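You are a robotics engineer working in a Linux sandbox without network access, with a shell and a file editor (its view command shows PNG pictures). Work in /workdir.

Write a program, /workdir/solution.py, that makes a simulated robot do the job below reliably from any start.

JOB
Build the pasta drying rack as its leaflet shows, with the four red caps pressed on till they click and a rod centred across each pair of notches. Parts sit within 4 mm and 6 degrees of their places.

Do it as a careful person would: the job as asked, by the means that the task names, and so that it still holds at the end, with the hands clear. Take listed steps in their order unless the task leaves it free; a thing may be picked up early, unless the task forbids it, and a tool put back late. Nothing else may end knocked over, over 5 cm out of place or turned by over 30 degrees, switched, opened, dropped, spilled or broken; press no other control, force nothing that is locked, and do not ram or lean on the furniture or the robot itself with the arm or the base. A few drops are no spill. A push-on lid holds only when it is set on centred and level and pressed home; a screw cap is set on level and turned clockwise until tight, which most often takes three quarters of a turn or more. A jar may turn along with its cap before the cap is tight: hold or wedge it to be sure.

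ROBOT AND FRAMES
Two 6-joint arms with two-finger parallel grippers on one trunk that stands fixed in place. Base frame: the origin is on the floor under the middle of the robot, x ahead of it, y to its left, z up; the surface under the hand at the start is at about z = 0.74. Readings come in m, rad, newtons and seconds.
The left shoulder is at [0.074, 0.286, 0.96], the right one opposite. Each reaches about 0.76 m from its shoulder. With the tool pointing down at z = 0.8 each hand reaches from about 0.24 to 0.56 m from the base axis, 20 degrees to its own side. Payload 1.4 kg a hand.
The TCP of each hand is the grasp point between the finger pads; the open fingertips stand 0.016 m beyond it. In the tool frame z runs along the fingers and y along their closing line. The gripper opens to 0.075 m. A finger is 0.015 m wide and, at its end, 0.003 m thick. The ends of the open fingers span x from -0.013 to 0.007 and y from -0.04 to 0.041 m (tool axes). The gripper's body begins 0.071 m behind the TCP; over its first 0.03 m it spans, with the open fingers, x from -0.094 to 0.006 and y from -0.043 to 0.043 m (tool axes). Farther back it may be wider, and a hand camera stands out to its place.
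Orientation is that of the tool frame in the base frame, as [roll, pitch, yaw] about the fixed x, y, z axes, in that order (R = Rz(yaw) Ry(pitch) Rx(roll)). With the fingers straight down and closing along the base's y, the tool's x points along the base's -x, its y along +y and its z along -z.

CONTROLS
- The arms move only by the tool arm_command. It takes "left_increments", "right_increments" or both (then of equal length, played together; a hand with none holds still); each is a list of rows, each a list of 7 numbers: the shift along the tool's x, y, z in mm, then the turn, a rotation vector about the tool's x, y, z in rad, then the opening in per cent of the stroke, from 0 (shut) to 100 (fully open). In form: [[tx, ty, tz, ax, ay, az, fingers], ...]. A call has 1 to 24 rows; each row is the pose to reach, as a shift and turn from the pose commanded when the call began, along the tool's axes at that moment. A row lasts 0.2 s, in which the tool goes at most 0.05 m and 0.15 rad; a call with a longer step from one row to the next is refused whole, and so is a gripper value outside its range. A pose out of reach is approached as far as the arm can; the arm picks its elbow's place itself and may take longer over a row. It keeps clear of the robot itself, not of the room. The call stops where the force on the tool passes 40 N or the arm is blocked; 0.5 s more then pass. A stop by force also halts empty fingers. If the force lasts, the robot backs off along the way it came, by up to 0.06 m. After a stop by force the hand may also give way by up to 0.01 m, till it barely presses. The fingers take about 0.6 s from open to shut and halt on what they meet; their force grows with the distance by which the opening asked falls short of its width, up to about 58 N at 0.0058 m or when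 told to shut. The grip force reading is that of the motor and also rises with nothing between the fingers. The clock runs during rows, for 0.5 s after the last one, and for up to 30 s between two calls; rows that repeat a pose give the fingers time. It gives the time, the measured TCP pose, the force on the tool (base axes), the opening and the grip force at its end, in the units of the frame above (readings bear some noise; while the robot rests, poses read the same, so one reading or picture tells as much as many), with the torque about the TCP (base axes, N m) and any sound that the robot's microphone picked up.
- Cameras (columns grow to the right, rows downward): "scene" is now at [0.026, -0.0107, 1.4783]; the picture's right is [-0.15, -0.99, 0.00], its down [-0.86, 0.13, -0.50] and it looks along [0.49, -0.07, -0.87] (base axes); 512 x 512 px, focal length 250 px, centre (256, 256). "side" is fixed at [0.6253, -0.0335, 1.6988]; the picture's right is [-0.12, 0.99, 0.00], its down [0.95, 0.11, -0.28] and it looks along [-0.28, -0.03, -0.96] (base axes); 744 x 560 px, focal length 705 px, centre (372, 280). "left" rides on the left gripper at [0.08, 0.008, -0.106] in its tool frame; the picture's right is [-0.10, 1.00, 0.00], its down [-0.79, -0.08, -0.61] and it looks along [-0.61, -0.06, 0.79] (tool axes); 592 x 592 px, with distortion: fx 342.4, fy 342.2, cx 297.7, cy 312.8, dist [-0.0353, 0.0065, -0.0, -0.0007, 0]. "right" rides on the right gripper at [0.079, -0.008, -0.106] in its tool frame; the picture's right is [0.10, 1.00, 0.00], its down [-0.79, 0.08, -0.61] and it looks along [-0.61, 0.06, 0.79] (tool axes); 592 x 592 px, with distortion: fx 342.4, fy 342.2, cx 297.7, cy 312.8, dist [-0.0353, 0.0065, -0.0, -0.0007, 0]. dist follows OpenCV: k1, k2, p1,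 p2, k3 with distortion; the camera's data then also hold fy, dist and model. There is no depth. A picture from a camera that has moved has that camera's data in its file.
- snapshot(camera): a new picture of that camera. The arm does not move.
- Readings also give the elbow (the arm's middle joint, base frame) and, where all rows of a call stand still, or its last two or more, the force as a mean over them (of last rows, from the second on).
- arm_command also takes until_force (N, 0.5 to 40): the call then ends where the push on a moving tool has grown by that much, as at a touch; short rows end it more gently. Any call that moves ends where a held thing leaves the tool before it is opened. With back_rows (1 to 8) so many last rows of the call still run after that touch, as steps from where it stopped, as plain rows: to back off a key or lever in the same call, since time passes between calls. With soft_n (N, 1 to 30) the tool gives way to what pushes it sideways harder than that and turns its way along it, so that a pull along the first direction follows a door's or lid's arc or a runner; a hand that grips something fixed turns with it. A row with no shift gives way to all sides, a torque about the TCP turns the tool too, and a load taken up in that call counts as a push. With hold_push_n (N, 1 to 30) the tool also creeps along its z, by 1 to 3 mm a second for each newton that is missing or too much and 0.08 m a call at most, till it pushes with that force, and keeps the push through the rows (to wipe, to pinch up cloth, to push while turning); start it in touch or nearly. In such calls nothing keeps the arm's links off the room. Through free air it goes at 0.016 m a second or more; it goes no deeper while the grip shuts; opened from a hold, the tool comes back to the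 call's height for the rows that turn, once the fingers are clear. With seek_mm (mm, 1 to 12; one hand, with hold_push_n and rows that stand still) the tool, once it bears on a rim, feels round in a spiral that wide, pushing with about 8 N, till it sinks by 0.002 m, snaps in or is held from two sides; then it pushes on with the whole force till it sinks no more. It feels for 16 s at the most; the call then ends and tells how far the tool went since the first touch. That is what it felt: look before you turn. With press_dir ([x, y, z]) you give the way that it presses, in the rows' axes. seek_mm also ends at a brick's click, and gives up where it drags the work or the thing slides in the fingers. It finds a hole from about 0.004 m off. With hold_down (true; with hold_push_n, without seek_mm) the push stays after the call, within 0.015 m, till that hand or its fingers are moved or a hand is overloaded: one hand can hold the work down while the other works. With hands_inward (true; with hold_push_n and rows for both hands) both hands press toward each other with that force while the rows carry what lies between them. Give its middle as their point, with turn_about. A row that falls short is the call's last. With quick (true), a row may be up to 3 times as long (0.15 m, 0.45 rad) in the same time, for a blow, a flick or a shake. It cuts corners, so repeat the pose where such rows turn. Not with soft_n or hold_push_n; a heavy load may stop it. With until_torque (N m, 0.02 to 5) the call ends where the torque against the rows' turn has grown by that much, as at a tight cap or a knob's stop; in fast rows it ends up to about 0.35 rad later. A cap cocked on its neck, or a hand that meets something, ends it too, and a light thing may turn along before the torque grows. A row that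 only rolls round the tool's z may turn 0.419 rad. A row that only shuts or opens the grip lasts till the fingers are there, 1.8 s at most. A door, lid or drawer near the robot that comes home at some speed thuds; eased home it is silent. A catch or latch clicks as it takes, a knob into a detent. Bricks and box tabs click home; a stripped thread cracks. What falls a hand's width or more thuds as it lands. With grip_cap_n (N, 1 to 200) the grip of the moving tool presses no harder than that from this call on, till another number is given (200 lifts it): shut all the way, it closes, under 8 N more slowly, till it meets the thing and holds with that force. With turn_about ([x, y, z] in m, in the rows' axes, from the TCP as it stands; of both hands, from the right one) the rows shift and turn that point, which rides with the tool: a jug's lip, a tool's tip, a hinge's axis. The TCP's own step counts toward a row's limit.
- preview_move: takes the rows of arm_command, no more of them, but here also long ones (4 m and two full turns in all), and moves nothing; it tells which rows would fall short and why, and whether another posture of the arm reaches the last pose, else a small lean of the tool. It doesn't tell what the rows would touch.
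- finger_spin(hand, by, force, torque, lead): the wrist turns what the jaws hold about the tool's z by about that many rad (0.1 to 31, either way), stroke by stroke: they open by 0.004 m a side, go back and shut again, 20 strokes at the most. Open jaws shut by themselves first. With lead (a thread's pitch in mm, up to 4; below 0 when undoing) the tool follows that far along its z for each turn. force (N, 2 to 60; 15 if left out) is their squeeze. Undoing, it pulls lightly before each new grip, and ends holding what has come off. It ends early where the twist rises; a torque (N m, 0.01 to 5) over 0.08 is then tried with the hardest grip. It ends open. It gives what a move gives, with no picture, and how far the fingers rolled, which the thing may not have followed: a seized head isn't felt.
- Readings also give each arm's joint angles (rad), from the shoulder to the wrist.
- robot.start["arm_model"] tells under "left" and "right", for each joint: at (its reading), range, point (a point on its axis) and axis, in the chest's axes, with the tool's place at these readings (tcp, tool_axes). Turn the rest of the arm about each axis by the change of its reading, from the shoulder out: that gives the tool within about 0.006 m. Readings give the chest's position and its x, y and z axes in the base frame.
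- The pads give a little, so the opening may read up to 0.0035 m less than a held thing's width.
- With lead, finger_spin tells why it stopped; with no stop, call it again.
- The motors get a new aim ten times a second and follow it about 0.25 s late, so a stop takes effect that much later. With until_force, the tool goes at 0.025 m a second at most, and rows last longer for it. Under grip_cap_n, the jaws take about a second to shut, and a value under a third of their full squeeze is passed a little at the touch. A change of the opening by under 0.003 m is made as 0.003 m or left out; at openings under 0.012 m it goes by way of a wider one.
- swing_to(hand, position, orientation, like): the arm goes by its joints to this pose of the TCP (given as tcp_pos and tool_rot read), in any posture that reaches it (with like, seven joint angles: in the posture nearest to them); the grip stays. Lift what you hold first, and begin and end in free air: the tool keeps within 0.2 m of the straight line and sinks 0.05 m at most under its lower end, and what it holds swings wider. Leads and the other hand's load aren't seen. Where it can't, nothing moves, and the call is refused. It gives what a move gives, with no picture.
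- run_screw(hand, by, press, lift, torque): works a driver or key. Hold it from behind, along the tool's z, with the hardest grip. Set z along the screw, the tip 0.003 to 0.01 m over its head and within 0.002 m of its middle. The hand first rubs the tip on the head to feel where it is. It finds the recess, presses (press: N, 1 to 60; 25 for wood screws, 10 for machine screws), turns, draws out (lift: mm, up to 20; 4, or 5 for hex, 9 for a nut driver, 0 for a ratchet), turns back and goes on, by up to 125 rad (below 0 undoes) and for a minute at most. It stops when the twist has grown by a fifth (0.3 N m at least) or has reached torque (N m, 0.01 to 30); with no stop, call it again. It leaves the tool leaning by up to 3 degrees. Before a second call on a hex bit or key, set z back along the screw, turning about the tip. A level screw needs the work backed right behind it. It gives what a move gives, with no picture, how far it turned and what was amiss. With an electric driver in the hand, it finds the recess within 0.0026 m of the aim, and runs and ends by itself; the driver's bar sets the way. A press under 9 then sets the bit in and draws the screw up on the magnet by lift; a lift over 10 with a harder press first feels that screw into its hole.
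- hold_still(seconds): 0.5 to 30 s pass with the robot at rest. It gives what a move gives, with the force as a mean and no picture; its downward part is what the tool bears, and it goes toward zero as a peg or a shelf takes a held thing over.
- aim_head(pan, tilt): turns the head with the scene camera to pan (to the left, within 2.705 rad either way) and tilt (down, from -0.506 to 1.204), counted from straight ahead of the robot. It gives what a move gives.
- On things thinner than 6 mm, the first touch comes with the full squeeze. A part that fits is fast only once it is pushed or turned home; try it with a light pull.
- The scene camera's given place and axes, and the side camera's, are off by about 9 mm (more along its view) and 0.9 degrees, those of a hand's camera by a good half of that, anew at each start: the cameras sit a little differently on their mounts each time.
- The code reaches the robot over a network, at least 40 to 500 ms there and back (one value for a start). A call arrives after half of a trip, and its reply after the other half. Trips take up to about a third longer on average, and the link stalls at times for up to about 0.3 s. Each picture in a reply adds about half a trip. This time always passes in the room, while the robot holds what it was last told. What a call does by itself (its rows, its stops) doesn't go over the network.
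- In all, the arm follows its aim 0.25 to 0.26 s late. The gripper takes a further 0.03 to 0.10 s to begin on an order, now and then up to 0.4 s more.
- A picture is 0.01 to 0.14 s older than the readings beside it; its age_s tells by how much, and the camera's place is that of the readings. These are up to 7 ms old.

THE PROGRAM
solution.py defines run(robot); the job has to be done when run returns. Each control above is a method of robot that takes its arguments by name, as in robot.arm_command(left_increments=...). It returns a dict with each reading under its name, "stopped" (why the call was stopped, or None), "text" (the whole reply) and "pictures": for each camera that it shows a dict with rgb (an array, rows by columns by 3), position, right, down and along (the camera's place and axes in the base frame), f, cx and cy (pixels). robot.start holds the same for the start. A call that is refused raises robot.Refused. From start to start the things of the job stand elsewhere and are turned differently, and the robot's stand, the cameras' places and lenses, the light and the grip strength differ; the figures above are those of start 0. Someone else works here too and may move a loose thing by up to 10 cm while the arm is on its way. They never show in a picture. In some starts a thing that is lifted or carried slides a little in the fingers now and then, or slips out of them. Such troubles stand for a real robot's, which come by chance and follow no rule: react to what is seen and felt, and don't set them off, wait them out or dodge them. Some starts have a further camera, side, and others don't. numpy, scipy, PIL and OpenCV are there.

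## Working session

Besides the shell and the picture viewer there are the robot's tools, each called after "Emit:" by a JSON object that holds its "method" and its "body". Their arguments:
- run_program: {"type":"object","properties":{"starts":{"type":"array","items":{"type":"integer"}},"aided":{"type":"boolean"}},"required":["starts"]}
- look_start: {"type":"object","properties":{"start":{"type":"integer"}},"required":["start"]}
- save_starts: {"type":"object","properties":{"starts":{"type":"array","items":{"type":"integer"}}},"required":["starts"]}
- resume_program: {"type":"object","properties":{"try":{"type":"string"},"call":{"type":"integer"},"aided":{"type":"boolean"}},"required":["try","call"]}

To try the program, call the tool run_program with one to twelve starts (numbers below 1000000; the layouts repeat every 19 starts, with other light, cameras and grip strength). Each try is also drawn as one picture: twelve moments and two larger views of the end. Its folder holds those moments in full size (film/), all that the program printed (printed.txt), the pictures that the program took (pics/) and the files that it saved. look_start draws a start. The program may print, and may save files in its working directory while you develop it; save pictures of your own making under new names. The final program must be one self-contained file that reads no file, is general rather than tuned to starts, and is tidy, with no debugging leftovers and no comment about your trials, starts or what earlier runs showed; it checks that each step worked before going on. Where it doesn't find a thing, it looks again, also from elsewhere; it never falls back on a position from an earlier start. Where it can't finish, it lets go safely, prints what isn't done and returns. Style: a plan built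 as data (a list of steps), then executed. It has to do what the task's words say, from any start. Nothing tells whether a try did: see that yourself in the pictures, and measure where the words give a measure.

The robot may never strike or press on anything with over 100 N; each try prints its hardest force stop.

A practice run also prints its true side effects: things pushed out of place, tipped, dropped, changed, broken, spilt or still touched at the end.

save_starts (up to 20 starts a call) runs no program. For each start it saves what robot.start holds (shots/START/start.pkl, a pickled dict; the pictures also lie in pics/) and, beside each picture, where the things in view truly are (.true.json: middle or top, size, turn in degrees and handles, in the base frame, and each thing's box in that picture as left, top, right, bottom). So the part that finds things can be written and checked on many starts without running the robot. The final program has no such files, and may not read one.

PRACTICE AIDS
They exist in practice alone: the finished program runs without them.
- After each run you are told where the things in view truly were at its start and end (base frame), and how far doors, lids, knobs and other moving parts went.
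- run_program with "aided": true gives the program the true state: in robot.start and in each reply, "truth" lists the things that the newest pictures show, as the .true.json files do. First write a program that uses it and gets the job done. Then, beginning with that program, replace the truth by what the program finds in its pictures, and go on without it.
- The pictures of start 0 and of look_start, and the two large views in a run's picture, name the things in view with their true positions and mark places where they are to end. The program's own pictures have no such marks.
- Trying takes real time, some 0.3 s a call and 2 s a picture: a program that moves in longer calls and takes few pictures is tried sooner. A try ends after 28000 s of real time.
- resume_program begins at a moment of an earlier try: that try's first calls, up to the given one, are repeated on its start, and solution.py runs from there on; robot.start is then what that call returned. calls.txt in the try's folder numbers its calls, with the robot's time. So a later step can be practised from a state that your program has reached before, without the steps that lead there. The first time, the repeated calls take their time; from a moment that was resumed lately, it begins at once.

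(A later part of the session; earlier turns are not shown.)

View /workdir/tmp/m.png

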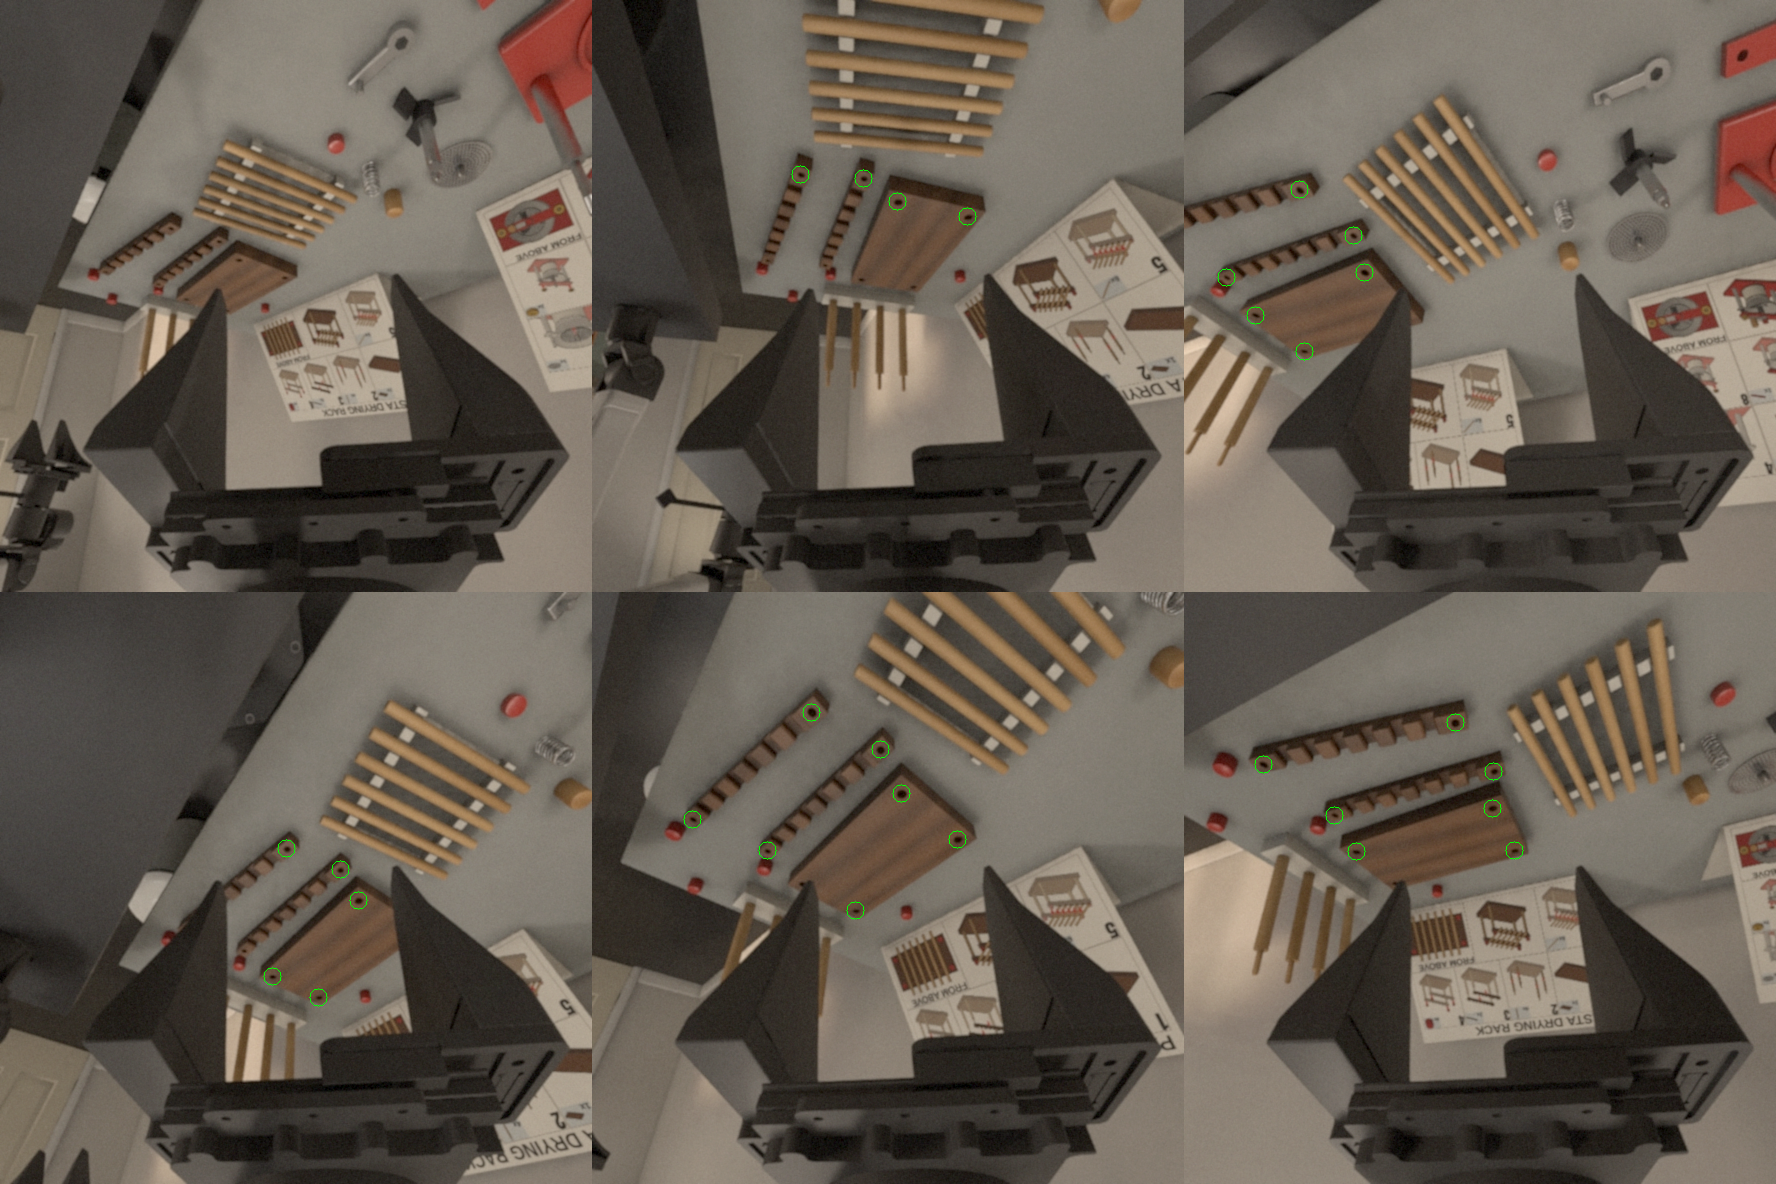

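```bash
cd /workdir; ls; wc -l src/*; cat src/h_search.py
```

```text
build.py
pics
replay.py
runs
shots
solution.py
src
start0
tmp
   162 src/a_geom.py
   176 src/b_shapes.py
   146 src/c_belief.py
   245 src/d_view.py
   360 src/e_world.py
    69 src/exp_common.py
   291 src/f_arm.py
   165 src/g_grasp.py
    98 src/h_search.py
   356 src/i_handle.py
    72 src/x_dev.py
   185 src/y_steps.py
    70 src/z_plan.py
    36 src/zz_dev.py
  2431 total

# ---------------------------------------------------------------- looking for the parts

LOOK_HEIGHT = 1.03
HEADROOM = Shape(OTHER, [box((0.15, 1.0), (-0.6, 0.6), (TABLE_Z, 0.965), 1.0)]), np.eye(4)
# Spots of the table to look at, each from so many sides.
SURVEY = {'right': [((0.29, -0.28), 1), ((0.28, -0.06), 1), ((0.45, -0.08), 4), ((0.6, -0.12), 1), ((0.45, -0.32), 2)],
          'left': [((0.42, 0.18), 2), ((0.45, -0.04), 4), ((0.29, 0.04), 1)]}


def lookouts(arm, spot, count, seed=0):
    """Joint vectors, as unlike each other as can be, from which the camera sees a spot well clear of the fingers."""
    options = []
    for swerve, tilt, slope in itertools.product(np.linspace(-0.45, 0.45, 7), np.linspace(0, 0.5, 6), (0.33, 0.12)):
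        pose = hand_pose((0, 0, LOOK_HEIGHT), heading(spot - arm_root(arm.hand)[:2, 3]) + swerve, tilt)
        eye, ray = (pose @ arm.to_camera)[:3, 3], pose[:3, :3] @ [-slope, 0, 1]
        pose = shift(*(spot - (eye + ray * (TABLE_Z - eye[2]) / ray[2])[:2])) @ pose
        q = joints_for(arm.hand, pose)
        room = min(joint_room(q), 0.1) + min(pose[0, 3] - 0.22, 0) + 0.2 * slope - 0.001 * (abs(swerve) + tilt)
        if joint_room(q) > 0.02:
            options.append((room, q))
    options.sort(key=lambda option: -option[0])
    options = np.array([q for room, q in options if room > options[0][0] - 0.03]).reshape(-1, 6)
    chosen = list(options[np.random.default_rng(seed).integers(len(options), size=1) if seed else slice(1)])
    while 0 < len(chosen) < count:
        chosen.append(options[np.linalg.norm(options[:, None] - chosen, axis=2).min(1).argmax()])
    return chosen


def look_at(arm, spots):
    """Views of some spots of the table, each from as many sides as it says. The arm stays above everything."""
    world, views = arm.world, []
    goals = [q for spot, count in spots for q in lookouts(arm, np.array(spot), count, world.searches)]
    try:
        while goals:
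            world.headroom = [HEADROOM] if views or not world.furniture else []
            arm.grip = STROKE if world.headroom else arm.grip
            arm.travel(goals.pop(joint_distance(np.array(goals), arm.q).argmin()))
            views.append(arm.picture(keep=True))
    finally:
        world.headroom = []
    return views


def find_base(world, views):
    """Finds the base and, by it, the errors of the arms' readings."""
    sightings = [(view, world.base_holes(view)) for view in views]
    sightings = [(view, *found) for view, found in sightings if found]
    note('sightings', [view.stance.hand[0] for view, _, _ in sightings])  #dev
    before = world.belief.save()
    while all(sum(view.stance.hand == hand for view, _, _ in sightings) >= 2 for hand in SIDE):
        world.seated['base'] = Part(world.belief, BASES, sightings[0][2], [0.05, 0.05, 2e-4, 0.001, 0.001, 0.2])
        errors = world.calibrate([(view, pixels) for view, pixels, _ in sightings])
        note('errors', errors.round(1))  #dev
        if errors.max() < 0.8:
            world.parts = [world.base]
            return
        world.belief.restore(before)
        del sightings[errors.argmax()]
    raise Trouble('the base is not seen well enough')


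def survey(world):
    """Looks the table over from above and finds all the parts, those that may hide others first."""
    views = []
    for hand, spots in SURVEY.items():
        own = look_at(world.arms[hand], spots)
        world.arms[hand].find_camera(own)
        views += own
    world.searches += 1
    flush(Recorder.current)  #dev
    if not world.parts:
        find_base(world, views)
    for kind in (RAILS, RODS, POSTS, CAPS):
        world.discover(views, kind)
        if len(world.all(kind)) < kind.count:
            raise Trouble(f'not every {kind.name} is seen')
        if kind is POSTS and not world.furniture:
            world.add_furniture(views)
    world.worktop = ConvexHull(np.vstack([carry(part.pose, part.shape.skin)[:, :2] for part in world.parts])).equations
    truth_check(world)  #dev


def search(world, part):
    """Finds a lost part again: round where it last was, else anywhere on the table."""
    spot, views = part.pose[:2, 3], []
    arms = sorted((arm for arm in world.arms.values() if not arm.load),
                  key=lambda arm: np.linalg.norm(arm_root(arm.hand)[:2, 3] - spot))
    rounds = [(arm, [(spot, 4)]) for arm in arms] + [(arm, SURVEY[arm.hand]) for arm in arms]
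    for (arm, spots), needed in zip(rounds, np.linspace(0.74, 0.58, len(rounds))):
        world.searches += 1
        new = look_at(arm, spots)
        views += new
        world.take_stock(new)
        if new and world.find_again(views, part, needed):
            truth_check(world, [part])  #dev
            return
    raise Trouble(f'a {part.kind.name} is not found again')
```

```bash
cd /workdir; cat src/e_world.py
```

```text
# ---------------------------------------------------------------- the parts and where they are

class Trouble(Exception):
    """A step did not work out."""


class Part(Frame):
    """A part of the rack. Its seat is the place in the rack that it has been put in, if any, and its origin the pose
    that it was last picked up from."""

    def __init__(self, belief, kind, local, sigma):
        super().__init__(belief, None, local, sigma)
        self.kind, self.shape, self.seat, self.origin, self.fallen = kind, kind.shape, None, local, False


# How a kind of part lies about: its pose at x = y = yaw = 0, how far that may be off, and its footprint from above
# (the heights to look at, half its length along x and y, and the width of the free border round it), and how much of
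# its outline must show for it to be believed.
Kind = namedtuple('Kind', 'name count shape rest sigma heights half border agreement')
BASES = Kind('base', 1, BASE, shift(z=TABLE_Z + BASE_HEIGHT), [0.006, 0.006, 2e-4, 0.001, 0.001, 0.04],
             [TABLE_Z + BASE_HEIGHT], (0.07, 0.128), 0.02, 0.55)
POSTS = Kind('post', 4, POST, shift(z=TABLE_Z + 0.006 + TENON), [0.004, 0.004, 0.001, 0.015, 0.015, 1e-4],
             TABLE_Z + np.linspace(0.05, 0.16, 5), (0.007, 0.007), 0.014, 0.5)
RODS = Kind('rod', 6, ROD, shift(z=TABLE_Z + 0.018) @ turn(1, np.pi / 2), [5e-4, 0.003, 0.006, 0.025, 0.002, 1e-4],
            [TABLE_Z + 0.018], (0.095, 0.005), 0.012, 0.55)
RAILS = Kind('rail', 2, RAIL, shift(z=TABLE_Z), [0.004, 0.006, 2e-4, 0.001, 0.002, 0.025],
             [TABLE_Z + 0.008], (0.009, 0.122), 0.024, 0.6)
CAPS = Kind('cap', 4, CAP, shift(z=TABLE_Z), [0.004, 0.004, 2e-4, 0.002, 0.002, 1e-4],
            [TABLE_Z + 0.009], (0.008, 0.008), 0.016, 0.86)

# After a fall, a part has another footprint, lies tipped by one of some angles, and may have landed on the table, on
# other parts, on the base or on the rails. An upturned cap rests on the rim of its dome.
QUARTER, UPTURNED = np.pi / 2, 2.34
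LANDINGS = {'post': ((0.085, 0.008), [POST.resting(angle) for angle in (QUARTER, -QUARTER)]),
            'rod': (RODS.half, [ROD.resting(QUARTER)]),
            'rail': (RAILS.half, [RAIL.resting(k * QUARTER) for k in range(4)]),
            'cap': (CAPS.half, [CAP.resting(0.0)] + [turn(2, k * QUARTER / 2) @ CAP.resting(angle)
                                                     for angle in (QUARTER, UPTURNED) for k in range(8)])}
LEVELS = TABLE_Z + np.array([0.0, 0.014, BASE_HEIGHT, BASE_HEIGHT + POST_BODY + RAIL_HEIGHT])

CELL = 0.002
GRID = np.stack(np.meshgrid(np.arange(0.1, 0.8, CELL), np.arange(-0.56, 0.56, CELL), indexing='ij'), -1)


def footprint(half, border, yaw):
    """A filter that answers with 1 to a patch of this size with nothing like it in the border round it."""
    reach = int((np.hypot(*half) + border) / CELL) + 1
    spots = np.stack(np.meshgrid(*[np.arange(-reach, reach + 1) * CELL] * 2, indexing='ij'), -1)
    outside = (np.abs(spots @ turn(2, yaw)[:2, :2]) - half).max(-1)
    inner, outer = outside < 0, (outside > border / 3) & (outside < border)
    return (inner / inner.sum() - outer / outer.sum()).astype(np.float32)


def patches(layers, half, border):
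    """The poses of patches of a size, the clearest first, in maps of the table that are given by their levels."""
    best, best_yaw, best_level = np.full((3,) + GRID.shape[:2], -1.0)
    for yaw in np.radians(np.arange(-88, 91, 2)) if half[0] != half[1] else [0.0]:
        for level, layer in layers.items():
            score = cv2.filter2D(layer, -1, footprint(half, border, yaw), borderType=cv2.BORDER_CONSTANT)
            better = score > best
            best[better], best_yaw[better], best_level[better] = score[better], yaw, level
    found = []
    while best.max() > 0.3 and len(found) < 10:
        cell = np.unravel_index(best.argmax(), best.shape)
        found.append(shift(*GRID[cell], best_level[cell]) @ turn(2, best_yaw[cell]))
        offsets = np.abs((GRID - GRID[cell]) @ turn(2, best_yaw[cell])[:2, :2])
        best[(offsets < np.multiply(half, 1.5) + 0.01).all(-1)] = -1
    return found


def cells(view, z):
    """The table's cells at a height, in a camera's axes."""
    return carry(inverse(view.pose), np.dstack([GRID, np.full(GRID.shape[:2], z)]))


class World:
    """The parts found so far, the other things to keep clear of, and the ways to keep track of them."""

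    def __init__(self):
        self.belief, self.parts, self.seated, self.arms = Belief(), [], {}, {}
        self.furniture, self.headroom, self.lost, self.searches = [], [], [], 0
        self.worktop, self.limit = None, np.array([0.0, 0.0, -1.0])
        self.fixtures = [(shape, np.eye(4)) for shape in (TABLE, TRUNK, NECK)]
        self.fixtures += [(PEDESTAL, arm_root(hand)) for hand in SIDE]

    def all(self, kind):
        return [part for part in self.parts if part.kind is kind]

    @property
    def base(self):
        return self.seated['base']

    def lose(self, part):
        """Takes a part off the list till it is found again. What stands on the base goes with it."""
        if part is not self.base:
            part.hand_over(None, np.zeros(6))
        gone = self.seated.values() if part is self.base else [part]
        self.parts = [other for other in self.parts if other not in gone]
        self.lost.append(part)

    def pieces(self, without=()):
        return [(part.shape, part.pose) for part in self.parts if part not in without] + self.furniture + self.fixtures

    def rack(self):
        return Scene([(part.shape, part.pose) for part in self.seated.values()])

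    def surroundings(self, view, without=()):
        """All that may hide something in a view, in the camera's axes."""
        pieces = self.pieces(without)
        for arm in self.arms.values():
            stance, opening = (view.stance, view.opening) if arm.hand == view.stance.hand else (arm.stance, arm.opening)
            own = arm_pieces(arm.hand, stance.true_joints(stance.q), opening, stance.pose)
            pieces += [piece for piece in own if piece[0] is not CAMERA or stance is not view.stance]
        to_camera = inverse(view.pose)
        return [(shape, to_camera @ pose) for shape, pose in pieces]

    def try_fit(self, view, part):
        """Fits a part in a view. Also gives how the unknowns follow the fit."""
        (camera, camera_slope), (pose, slope) = view.linearised(), part.linearised()
        slope = adjoint(inverse(pose)) @ (slope - camera_slope)
        cross = self.belief.cov @ slope.T
        spread = np.linalg.cholesky(slope @ cross + covariance(np.repeat([1e-4, 1e-3], 3)))
        fit = view.fit(part.shape, inverse(camera) @ pose, spread, self.surroundings(view, [part]))
        return fit, np.linalg.solve(spread, cross.T).T

    def take_in(self, views, parts):
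        """Updates the estimate from how some parts show in some views, the clearest first. Gives the fits, by part."""
        sights, fits = list(itertools.product(views, parts)), {}
        if len(sights) > 1:
            first = {sight: self.try_fit(*sight)[0] for sight in sights}
            sights = sorted(filter(first.get, sights), key=lambda sight: -first[sight].matched * first[sight].share ** 4)
        for view, part in sights:
            fit, gain = self.try_fit(view, part)
            if fit:
                fits[part] = fit if fit.step @ fit.step < 40 else fit._replace(matched=0, share=0.0)
                if fits[part].share > 0.5:
                    self.belief.mean += gain @ fit.step
                    self.belief.cov -= gain @ (np.eye(6) - np.linalg.inv(fit.information)) @ gain.T
        return fits

    def track(self, view, parts, *doubts):
        """Follows some parts in a view. Each doubt is a function that lets them have shifted; it is taken up where
        that explains the view better. Tells for each part that is in sight whether it is there."""
        before, best = self.belief.save(), None
        for doubt in (None, *doubts):
            self.belief.restore(before)
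            if doubt:
                doubt()
            fits = self.take_in([view], parts)
            matched = sum(fit.matched for fit in fits.values())
            share = matched / max(sum(len(fit.outline.points) for fit in fits.values()), 1)
            note('   track', doubt is not None, round(share, 2), [(p.kind.name, f.matched, round(f.share, 2)) for p, f in fits.items()]) if VERBOSE else 0  #dev
            if not best or share > best[0] + 0.03 and matched > best[1] + 7:
                best = share, matched, fits, self.belief.save()
            if share > 0.88 and (doubt or len(fits) > 1):
                break
        self.belief.restore(best[3])
        return {part: fit.share > 0.5 for part, fit in best[2].items()}

    # ------------------------------------------------------------ finding the parts

    def take_fingertips(self, view):
        """Corrects a camera's place on its hand by where the fingertips show."""
        seen = view.fingertips()

        def misfit():
            relative = inverse(view.mount.local)
            pixels, motions = view.pixel_motions(relative, FINGER_TIPS)
            slope = np.zeros((4, len(self.belief.mean)))
            slope[:, view.mount.index] = -motions.reshape(4, 6) @ adjoint(view.mount.local)
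            return (pixels - seen).ravel() / 0.6, slope / 0.6
        self.belief.observe(misfit)

    @staticmethod
    def base_holes(view):
        """The pixels of the base's four holes in the order of CORNERS, and the base's pose, or None."""
        pixels, camera = view.holes(), view.pose
        rays = view.rays(pixels) @ camera[:3, :3].T
        spots = (camera[:3, 3] + rays * ((BASES.rest[2, 3] - camera[2, 3]) / rays[:, 2:]))[:, :2] @ [1, 1j]
        model, options = np.array(CORNERS) @ [1, 1j], []
        for first, second in itertools.permutations(range(len(spots)), 2):
            scale = (spots[first] - spots[second]) / (model[0] - model[1])
            order = np.abs(spots[first] + scale * (model - model[0])[:, None] - spots).argmin(1)
            four = spots[order]
            scale = np.vdot(model, four) / np.vdot(model, model)
            error = np.abs(four.mean() + scale * model - four).max()
            if error < 0.018 and 0.7 < abs(scale) < 1.4 and scale.real > 0:
                mix = np.random.default_rng(0).dirichlet(np.ones(4), 100)
                if sample(view.maps[BROWN], (mix @ pixels[order])[None]).mean() > 0.65:
                    pose = shift(four.mean().real, four.mean().imag) @ turn(2, np.angle(scale)) @ BASES.rest
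                    options.append((error, pixels[order], pose))
        return min(options, key=lambda option: option[0])[1:] if options else None

    def calibrate(self, sightings):
        """Finds the base and the arms' errors together, from views with the pixels of the base's holes. Gives for
        each view how many pixels it is off then."""
        points, trust = np.c_[CORNERS, np.zeros(4)], iter([1e3, 1e3, 20, 5, 2, 1, 1, 1e9])

        def misfit():
            errors, slopes, (pose, slope) = [], [], self.base.linearised()
            for view, seen in sightings:
                camera, camera_slope = view.linearised()
                pixels, motions = view.pixel_motions(inverse(camera) @ pose, points)
                errors.append((pixels - seen).ravel())
                slopes.append(motions.reshape(8, 6) @ adjoint(inverse(pose)) @ (slope - camera_slope))
            errors = np.concatenate(errors)
            noise = 0.25 * np.hypot(1, errors / next(trust))
            return errors / noise, np.vstack(slopes) / noise[:, None]
        self.belief.observe(misfit, 7)
        return 0.25 * np.abs(misfit()[0]).reshape(-1, 8).max(1)

    def find_leaflet(self, views):
        """The leaflet's pose, by the long edge that its white foot makes on the table behind the base."""
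        lights = (sample(view.maps[BRIGHT], view.pixels(cells(view, TABLE_Z))) for view in views)
        edge = sum(np.clip(np.roll(light, -2, 0) - np.roll(light, 2, 0), -0.3, 0.3) for light in lights)
        feet = patches({TABLE_Z: edge * (GRID[..., 0] > self.base.pose[0, 3] + 0.1)}, (0.003, 0.215), 0.015)
        if not feet:
            raise Trouble('the leaflet is not seen')
        return feet[0]

    def add_furniture(self, views):
        """Notes the block that the posts stand in, the rods' cradle and the leaflet. Left of the cradle lies another
        kit, whose red parts are not to be taken for caps."""
        feet = np.array([post.pose[:3, 3] for post in self.all(POSTS)])
        row = np.linalg.svd(feet - feet.mean(0))[2][0]
        block = box((-0.108, 0.108), (-0.022, 0.022), (TABLE_Z - POSTS.rest[2, 3], 0), 1.0)
        rods = np.median([rod.pose for rod in self.all(RODS)], 0)
        self.furniture = [(Shape(OTHER, [block]), shift(*feet.mean(0)) @ turn(2, heading(row))),
                          (CRADLE, shift(*rods[:2, 3], TABLE_Z) @ turn(2, heading(rods[:, 2]))),
                          (LEAFLET, self.find_leaflet(views))]
        self.limit = np.r_[rods[:2, 1], -rods[:2, 3] @ rods[:2, 1] - 0.095]

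    def may_lie(self, spots, colour):
        """Whether what shows a colour at some spots of the table can be a part of the rack."""
        return (spots @ self.limit[:2] + self.limit[2] < 0) | (colour != RED)

    def has_room(self, shape, pose):
        """Whether a shape is within the stretch of table where the parts lay, which is free of other things."""
        return (carry(pose, shape.skin)[:, :2] @ self.worktop[:, :2].T + self.worktop[:, 2]).max() < 0.012

    def from_above(self, views, colour, heights):
        """For each cell of the table, how much of a colour the views show there that no known thing accounts for."""
        total, weight = np.zeros((2,) + GRID.shape[:2], np.float32)
        for view in views:
            coarse = np.stack(np.meshgrid(*[np.arange(2, n, 5) for n in view.size]), -1)
            scene = Scene(self.surroundings(view))
            first, depth = scene.hit(view.rays(coarse.reshape(-1, 2)))
            depth = np.where(scene.colours[first] == colour, 0, np.minimum(depth, 9)).astype(np.float32)
            depth = cv2.erode(depth.reshape(coarse.shape[:2]), np.ones((2, 2)))
            for z in heights:
                seen = cells(view, z)
                pixels, distance = view.pixels(seen), np.linalg.norm(seen, axis=-1)
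                free = sample(depth, (pixels - 2) / 5, cv2.INTER_NEAREST) > distance - 0.02
                share = free * view.inside(pixels) / distance ** 2
                total += share * sample(view.maps[colour], pixels)
                weight += share
        return self.may_lie(GRID, colour) * total / (weight + 0.5 * len(heights))

    def candidates(self, views, kind):
        """Poses at which the views show something like an unknown part of this kind, the best first."""
        layers = {0.0: self.from_above(views, kind.shape.colour, kind.heights)}
        return [spot @ kind.rest for spot in patches(layers, kind.half, kind.border)]

    def landings(self, views, kind):
        """Poses in which such a part may have come to lie where the views show its colour."""
        (half, ways), height = LANDINGS[kind.name], min(kind.shape.corners[:, 0].max(), 0.01)
        layers = {level: self.from_above(views, kind.shape.colour, [level + height]) for level in LEVELS}
        return [spot @ way for spot in patches(layers, half, kind.border)[:3] for way in ways]

    def align(self, views, part, sigma):
        """Shifts a newly found part to where all the views together best show it."""
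        sights, spread = [], np.diag(sigma)
        for view in views:
            relative = inverse(view.pose) @ part.pose
            outline = view.outline(part.shape, relative, self.surroundings(view, [part]))
            sights += [(view, relative, outline)] if len(outline.points) else []
        if sights:
            part.anchor = part.pose @ twist(spread @ rough_step(sights, spread))

    def agreement(self, views, part, unseen=0.0):
        """The share of a part's outline that the views bear out. It tends to unseen where little of it is in sight."""
        fits = [fit for fit, _ in (self.try_fit(view, part) for view in views) if fit]
        points = sum(len(fit.outline.points) for fit in fits)
        return (sum(fit.matched for fit in fits) + unseen * max(40 - points, 0)) / max(points, 40)

    def discover(self, views, kind):
        """Adds the parts of a kind that the views show and that are not known yet. They are fitted together, as they
        hide each other, and afresh in each round, so that a wrong guess leaves no trace in the estimate."""
        wanted, known, good, wrong = kind.count - len(self.all(kind)), list(self.parts), [], []
        before = self.belief.save()
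        for last in [False] * 8 + [True] if wanted else ():
            taken = wrong + 2 * [part.pose[:3, 3] for part in self.all(kind)]
            guesses = [pose for pose in ([] if last else self.candidates(views, kind))
                       if sum(np.linalg.norm(pose[:3, 3] - spot) < 0.01 for spot in taken) < 2]
            poses = ([part.pose for part in good] + guesses)[:wanted]
            self.belief.restore(before)
            new = [Part(self.belief, kind, pose, np.multiply(kind.sigma, 0.5)) for pose in poses]
            self.parts = known + new
            note(' raw', *[mm(part.pose[:2, 3]) for part in new]) if VERBOSE else 0  #dev
            for part in new[len(good):] * 2:
                self.align(views, part, kind.sigma)
            note(' aligned', *[mm(part.pose[:2, 3]) for part in new]) if VERBOSE else 0  #dev
            self.take_in(views, new)
            shares = [self.agreement(views, part) for part in new]
            note(kind.name, *[(mm(part.pose[:2, 3]), round(float(share), 2)) for part, share in zip(new, shares)])  #dev
            settled, good = len(good) == len(new), [part for part, share in zip(new, shares) if share > kind.agreement]
            wrong += [pose[:3, 3] for pose, part in zip(poses, new) if part not in good]
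            self.parts = known + good
            if settled or len(good) == wanted:
                return

    def take_stock(self, views):
        """Takes in what new views show of the known parts, and gives up the loose ones that they show to be gone."""
        self.take_in(views, self.parts)
        for part in [part for part in self.parts if not part.parent and part is not self.base]:
            if self.agreement(views, part, 1.0) < 0.3:
                note('  gone', part.kind.name, mm(part.pose[:3, 3]), self.agreement(views, part, 1.0))  #dev
                self.lose(part)

    def guesses(self, views, part):
        """Where a lost part may be, how far off each guess may be, and whether it means a fall. A rail on the base
        does not stand out by its colour."""
        kind, any_way = part.kind, np.repeat([0.003, 0.003 / np.abs(part.shape.corners).max() + 0.02], 3)
        guesses = [(part.pose, kind.sigma if kind is BASES else any_way, False)]
        guesses += [(pose, kind.sigma, False) for pose in self.candidates(views, kind)[:3]]
        if kind is RAILS:
            guesses += [(self.base.pose @ shift(x), kind.sigma, False) for x in np.linspace(-0.056, 0.056, 9)]
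        if kind is not BASES:
            guesses += [(pose, any_way, True) for pose in self.landings(views, kind)]
        return guesses

    def find_again(self, views, part, needed):
        """Tries out the guesses for a lost part. Tells whether the views bear out the needed share of its outline."""
        kind, known, before, options = part.kind, self.parts, self.belief.save(), []
        guesses = self.guesses(views, part)
        taken = Scene([(twin.shape, twin.pose) for twin in self.all(kind)] + self.fixtures)
        self.parts = known + (list(self.seated.values()) if kind is BASES else [part])
        for pose, sigma, fallen in guesses:
            self.belief.restore(before)
            part.put(None, pose, np.multiply(sigma, 0.5))
            for _ in range(2):
                self.align(views, part, sigma)
            self.take_in(views, [part])
            middle = carry(part.pose, part.shape.middle)
            possible = taken.gap(middle[None]) > 0.002 and self.may_lie(middle[:2], part.shape.colour)
            share = self.agreement(views, part) if possible else 0.0
            options.append((share - 0.03 * fallen, fallen, part.anchor, self.belief.save()))
            note('  guess', mm(untwist(pose)), mm(untwist(part.pose)), options[-1][0])  #dev
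            if share > 0.92 and not fallen and not part.fallen:
                break
        share, fallen, anchor, saved = max(options, key=lambda option: option[0])
        self.belief.restore(saved if share > needed else before)
        if share > needed:
            part.anchor, part.fallen = anchor, part.fallen or fallen
            self.lost.remove(part)
        else:
            self.parts = known
            part.put(None, *guesses[0][:2])
        return share > needed
```

```bash
cd /workdir; cat src/y_steps.py src/z_plan.py
```

```text
# ---------------------------------------------------------------- the steps

# A seat has its part's pose on the base and, for each key point of the part, the thing and the point that it meets.
Seat = namedtuple('Seat', 'name kind place marks')
CORNER_NAMES = dict(zip(('far left', 'far right', 'near left', 'near right'), CORNERS))
SEATS = (
    [Seat(f'{name} post', POSTS, shift(x, y), [('base', [x, y, z]) for z in (-TENON, 0.02)])
     for name, (x, y) in CORNER_NAMES.items()]
    + [Seat(f'{row} rail', RAILS, shift(x, 0, POST_BODY),
            [(f'{row} {end} post', [0, 0, POST_BODY]) for end in ('right', 'left')])
       for row, x in (('far', HOLE_X), ('near', -HOLE_X))]
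    + [Seat(f'{name} cap', CAPS, shift(x, y, POST_BODY + RAIL_HEIGHT),
            [(f'{name} post', [0, 0, POST_BODY + RAIL_HEIGHT + z]) for z in (0, 0.01)])
       for name, (x, y) in CORNER_NAMES.items()]
    + [Seat(f'rod {number}', RODS, shift(0, y, POST_BODY + NOTCH_FLOOR + ROD_RADIUS) @ turn(1, np.pi / 2),
            [(f'{row} rail', [0, y, NOTCH_FLOOR + ROD_RADIUS]) for row in ('near', 'far')])
       for number, y in enumerate(NOTCHES, 1)])


def seats_for(kind):
    return [seat for seat in SEATS if seat.kind is kind]


def loose(world, kind):
    return [part for part in world.all(kind) if not part.seat]


def on_rack(world, part):
    x, y, z = carry(inverse(world.base.pose), part.pose[:3, 3])
    return abs(x) < 0.1 and abs(y) < 0.14 and (z > 0.1 or part.kind is POSTS)


def seat_holds(world, pieces, seat):
    """How much worse than the best one each arm and grip is for a seat."""
    rise = HANDLING[seat.kind.name].depth + OVER_SEAT
    scores = holds(world, pieces, seat.kind, world.base.pose @ seat.place, rise)[0]
    return scores - max(scores.max(), -9)


def foresee(world, seat, without):
    """The pieces that will stand about when it comes to a seat, but for the rails that lie loose now."""
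    filled = itertools.takewhile(lambda other: other is not seat and other.kind is not CAPS, SEATS)
    return world.pieces(world.all(POSTS) + world.all(RAILS) + [without]) + [
        (other.kind.shape, world.base.pose @ other.place) for other in filled]


def within_reach(world, part, later, there, rise=None):
    here = holds(world, later + [(part.shape, part.pose)], part.kind, part.pose, rise)
    return choose_grasp(world, part, here, there).score > AWKWARD


def lay_over(world, part, later, there, spots=None):
    """Moves a part to a spot from which it is more easily taken on. Tells whether there was such a spot."""
    now = world.pieces([part])
    _, choice, spot = choose_layover(world, part, spots or free_spots(world, now, part.kind), now, later, there)
    if not choice or np.linalg.norm((spot - part.pose)[:3, 3]) < 0.01:
        return False
    note(' layover', describe(choice), mm(spot[:3, 3]))  #dev
    take_hold(*choice[1:])
    lift(choice.arm)
    lay_down(choice.arm, spot)
    return True


def turn_over(world, part):
    """Stands a fallen rail or cap up again, or brings a fallen post or rod within reach if it is not."""
    seat = next(seat for seat in seats_for(part.kind) if seat.name not in world.seated)
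    for _ in range(3):
        if part.kind in (RAILS, CAPS) and part.pose[2, 2] > 0.9:
            return
        choice, spot = choose_turnover(world, part, world.base.pose @ seat.place)
        if not choice:
            return
        note(' turn over', describe(choice), mm(untwist(spot)))  #dev
        take_hold(*choice[1:])
        lift(choice.arm)
        release_at(choice.arm, spot)
        world.lose(part)
        search(world, part)


def put_back(world):
    for arm in world.arms.values():
        if arm.load:
            lay_down(arm, arm.load.origin)


def clear_caps(world):
    """Fetches the caps that the rack would stand in the way of."""
    put_back(world)
    seat = seats_for(CAPS)[-1]
    for cap in loose(world, CAPS):
        later = foresee(world, seat, cap)
        there = seat_holds(world, later, seat)
        if not within_reach(world, cap, later, there, 0.15):
            lay_over(world, cap, later, there)


def clear_rails(world):
    """Moves the rails out from under the trunk, if the posts would stand in the way of doing that later."""
    put_back(world)
    first, second = sorted(loose(world, RAILS), key=lambda rail: -rail.pose[0, 3])
    laters = [foresee(world, seat, None) for seat in seats_for(RAILS)]
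    far, near = ((later, seat_holds(world, later, seat)) for later, seat in zip(laters, seats_for(RAILS)))
    if within_reach(world, first, *far) and (within_reach(world, second, *near) or choose_layover(
            world, second, free_spots(world, laters[1], RAILS), laters[1], *near)[0] > 2 * AWKWARD):
        return
    if first.pose[2, 3] < TABLE_Z + BASE_HEIGHT / 2:
        lay_over(world, first, *far, [world.base.pose @ shift(x) for x in (0, -0.015)])
    for _ in range(3):
        if within_reach(world, second, *near) or not lay_over(world, second, *near):
            break


def choose_part(world, seat):
    """The best grasp of a loose part for a seat. One that lies on the rack comes first, one out of reach is moved."""
    for _ in range(3):
        pieces, parts = world.pieces(), loose(world, seat.kind)
        astray = [part for part in parts if on_rack(world, part)]
        astray = [part for part in astray if has_entered(world, part, seat)] or astray
        parts, there = astray or parts, seat_holds(world, world.pieces(astray), seat)
        choices = [choose_grasp(world, part, holds(world, pieces, part.kind, part.pose), there) for part in parts]
        choices += [choose_flat_grasp(world, choice.part, choice.part.pose, world.base.pose @ seat.place)
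                    for choice in choices if choice.part.fallen and choice.score == -np.inf]
        choices.sort(key=lambda choice: -choice.score - 5 * choice.part.fallen)
        if choices[0].score > AWKWARD or seat.kind not in (RAILS, CAPS) or not any(
                lay_over(world, choice.part, world.pieces([choice.part]), there)
                for choice in choices if choice.score < AWKWARD):
            break
    if choices[0].score == -np.inf:
        raise Trouble(f'no arm can bring a {seat.kind.name} there')
    note(' choice', describe(choices[0]))  #dev
    return choices[0]


def fit_part(world, seat):
    """Sets a part in a seat: the one in hand, the one that is there already, or the handiest loose one."""
    if seat.name in world.seated:
        return
    for part in loose(world, seat.kind):
        if not part.parent or part.parent is world.base:
            if has_entered(world, part, seat) and sits_right(world, part, seat):
                return note_seated(world, part, seat)
    arm = next((arm for arm in world.arms.values() if arm.load), None)
    if not arm:
        _, arm, part, grip, spin = choose_part(world, seat)
        take_hold(arm, part, grip, spin)
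        if not has_entered(world, part, seat):
            lift(arm)
    fitting = Fitting(arm, seat)
    if not fitting.is_in():
        fitting.approach()
        fitting.enter()
    fitting.finish()


def check_rack(world):
    """Looks the caps and rods over from several sides, after fitting again those that an earlier look found amiss."""
    seats = seats_for(CAPS) + seats_for(RODS)
    for seat in seats:
        fit_part(world, seat)
    views = [view for arm in world.arms.values() for view in look_at(arm, [(world.base.pose[:2, 3], 2)])]
    allow_play(world)
    for view in views:
        see_rack(world, view)
    for seat in seats:
        part = world.seated[seat.name]
        seen = world.agreement(views, part) > 0.4
        note('  check', seat.name, world.agreement(views, part), mm(seat_misses(world, part, seat)))  #dev
        if not seen or part.kind is RODS and not sits_right(world, part, seat):
            world.seated.pop(seat.name).seat = None
        if not seen:
            world.lose(part)
    truth_check(world)  #dev
    amiss = [seat.name for seat in seats if seat.name not in world.seated]
    if amiss:
        raise Trouble(f'not in place: {", ".join(amiss)}')


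def withdraw(world):
    """Puts down what the hands hold and takes them out of the way."""
    put_back(world)
    for arm in world.arms.values():
        arm.rest()

# ---------------------------------------------------------------- the plan

Step = namedtuple('Step', 'text action arguments attempts')


def make_plan():
    return [Step('find the parts', survey, (), 3),
            Step('bring the caps within reach', clear_caps, (), 4),
            Step('bring the rails within reach', clear_rails, (), 4),
            *(Step(f'fit the {seat.name}', fit_part, (seat,), 6) for seat in SEATS),
            Step('check the rack', check_rack, (), 4),
            Step('take the hands away', withdraw, (), 3)]


def wake(robot):
    """The world with both arms in it, each lifted a little and told where it is."""
    world = World()
    world.arms = {hand: Arm(robot, world, hand) for hand in SIDE}
    for arm in world.arms.values():
        arm.swing(arm.q - [0, 0.2, 0, 0, 0, 0])
    return world


def recover(world):
    """After trouble: sees what the hands still hold, draws the empty ones up, finds what is lost and turns over what
    has fallen."""
    for arm in world.arms.values():
        if arm.emptied:
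            world.lose(arm.load)
            arm.load.fallen, arm.load = True, None
        if arm.load:
            see_load(arm, arm.picture())
        elif not arm.resting:
            arm.draw_up()
    while world.lost:
        search(world, world.lost[0])
    for part in list(world.parts):
        if part.fallen and not part.seat and not any(arm.load for arm in world.arms.values()):
            turn_over(world, part)


def carry_out(robot, world, step):
    for arm in world.arms.values():
        arm.snags.clear()
    for attempt in range(step.attempts):
        try:
            if attempt:
                recover(world)
            step.action(world, *step.arguments)
            return True
        except (Trouble, robot.Refused) as trouble:
            print(f'{step.text}: {trouble}')
            note('TROUBLE', step.text, trouble)  #dev
    return False


def run(robot):
    robot = Recorder(robot)  #dev
    plan = make_plan()
    world = wake(robot) if not RESUME else None
    for number, step in enumerate(plan):
        if RESUME and number < RESUME[1]: continue  #dev
        world = checkpoint(robot, world, number, step)  #dev
        if not carry_out(robot, world, step):
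            print('Not done:', '; '.join(left.text for left in plan[number:]))
            world.lost.clear()
            carry_out(robot, world, plan[-1])
            break
    checkpoint(robot, world, len(plan), None)  #dev
```

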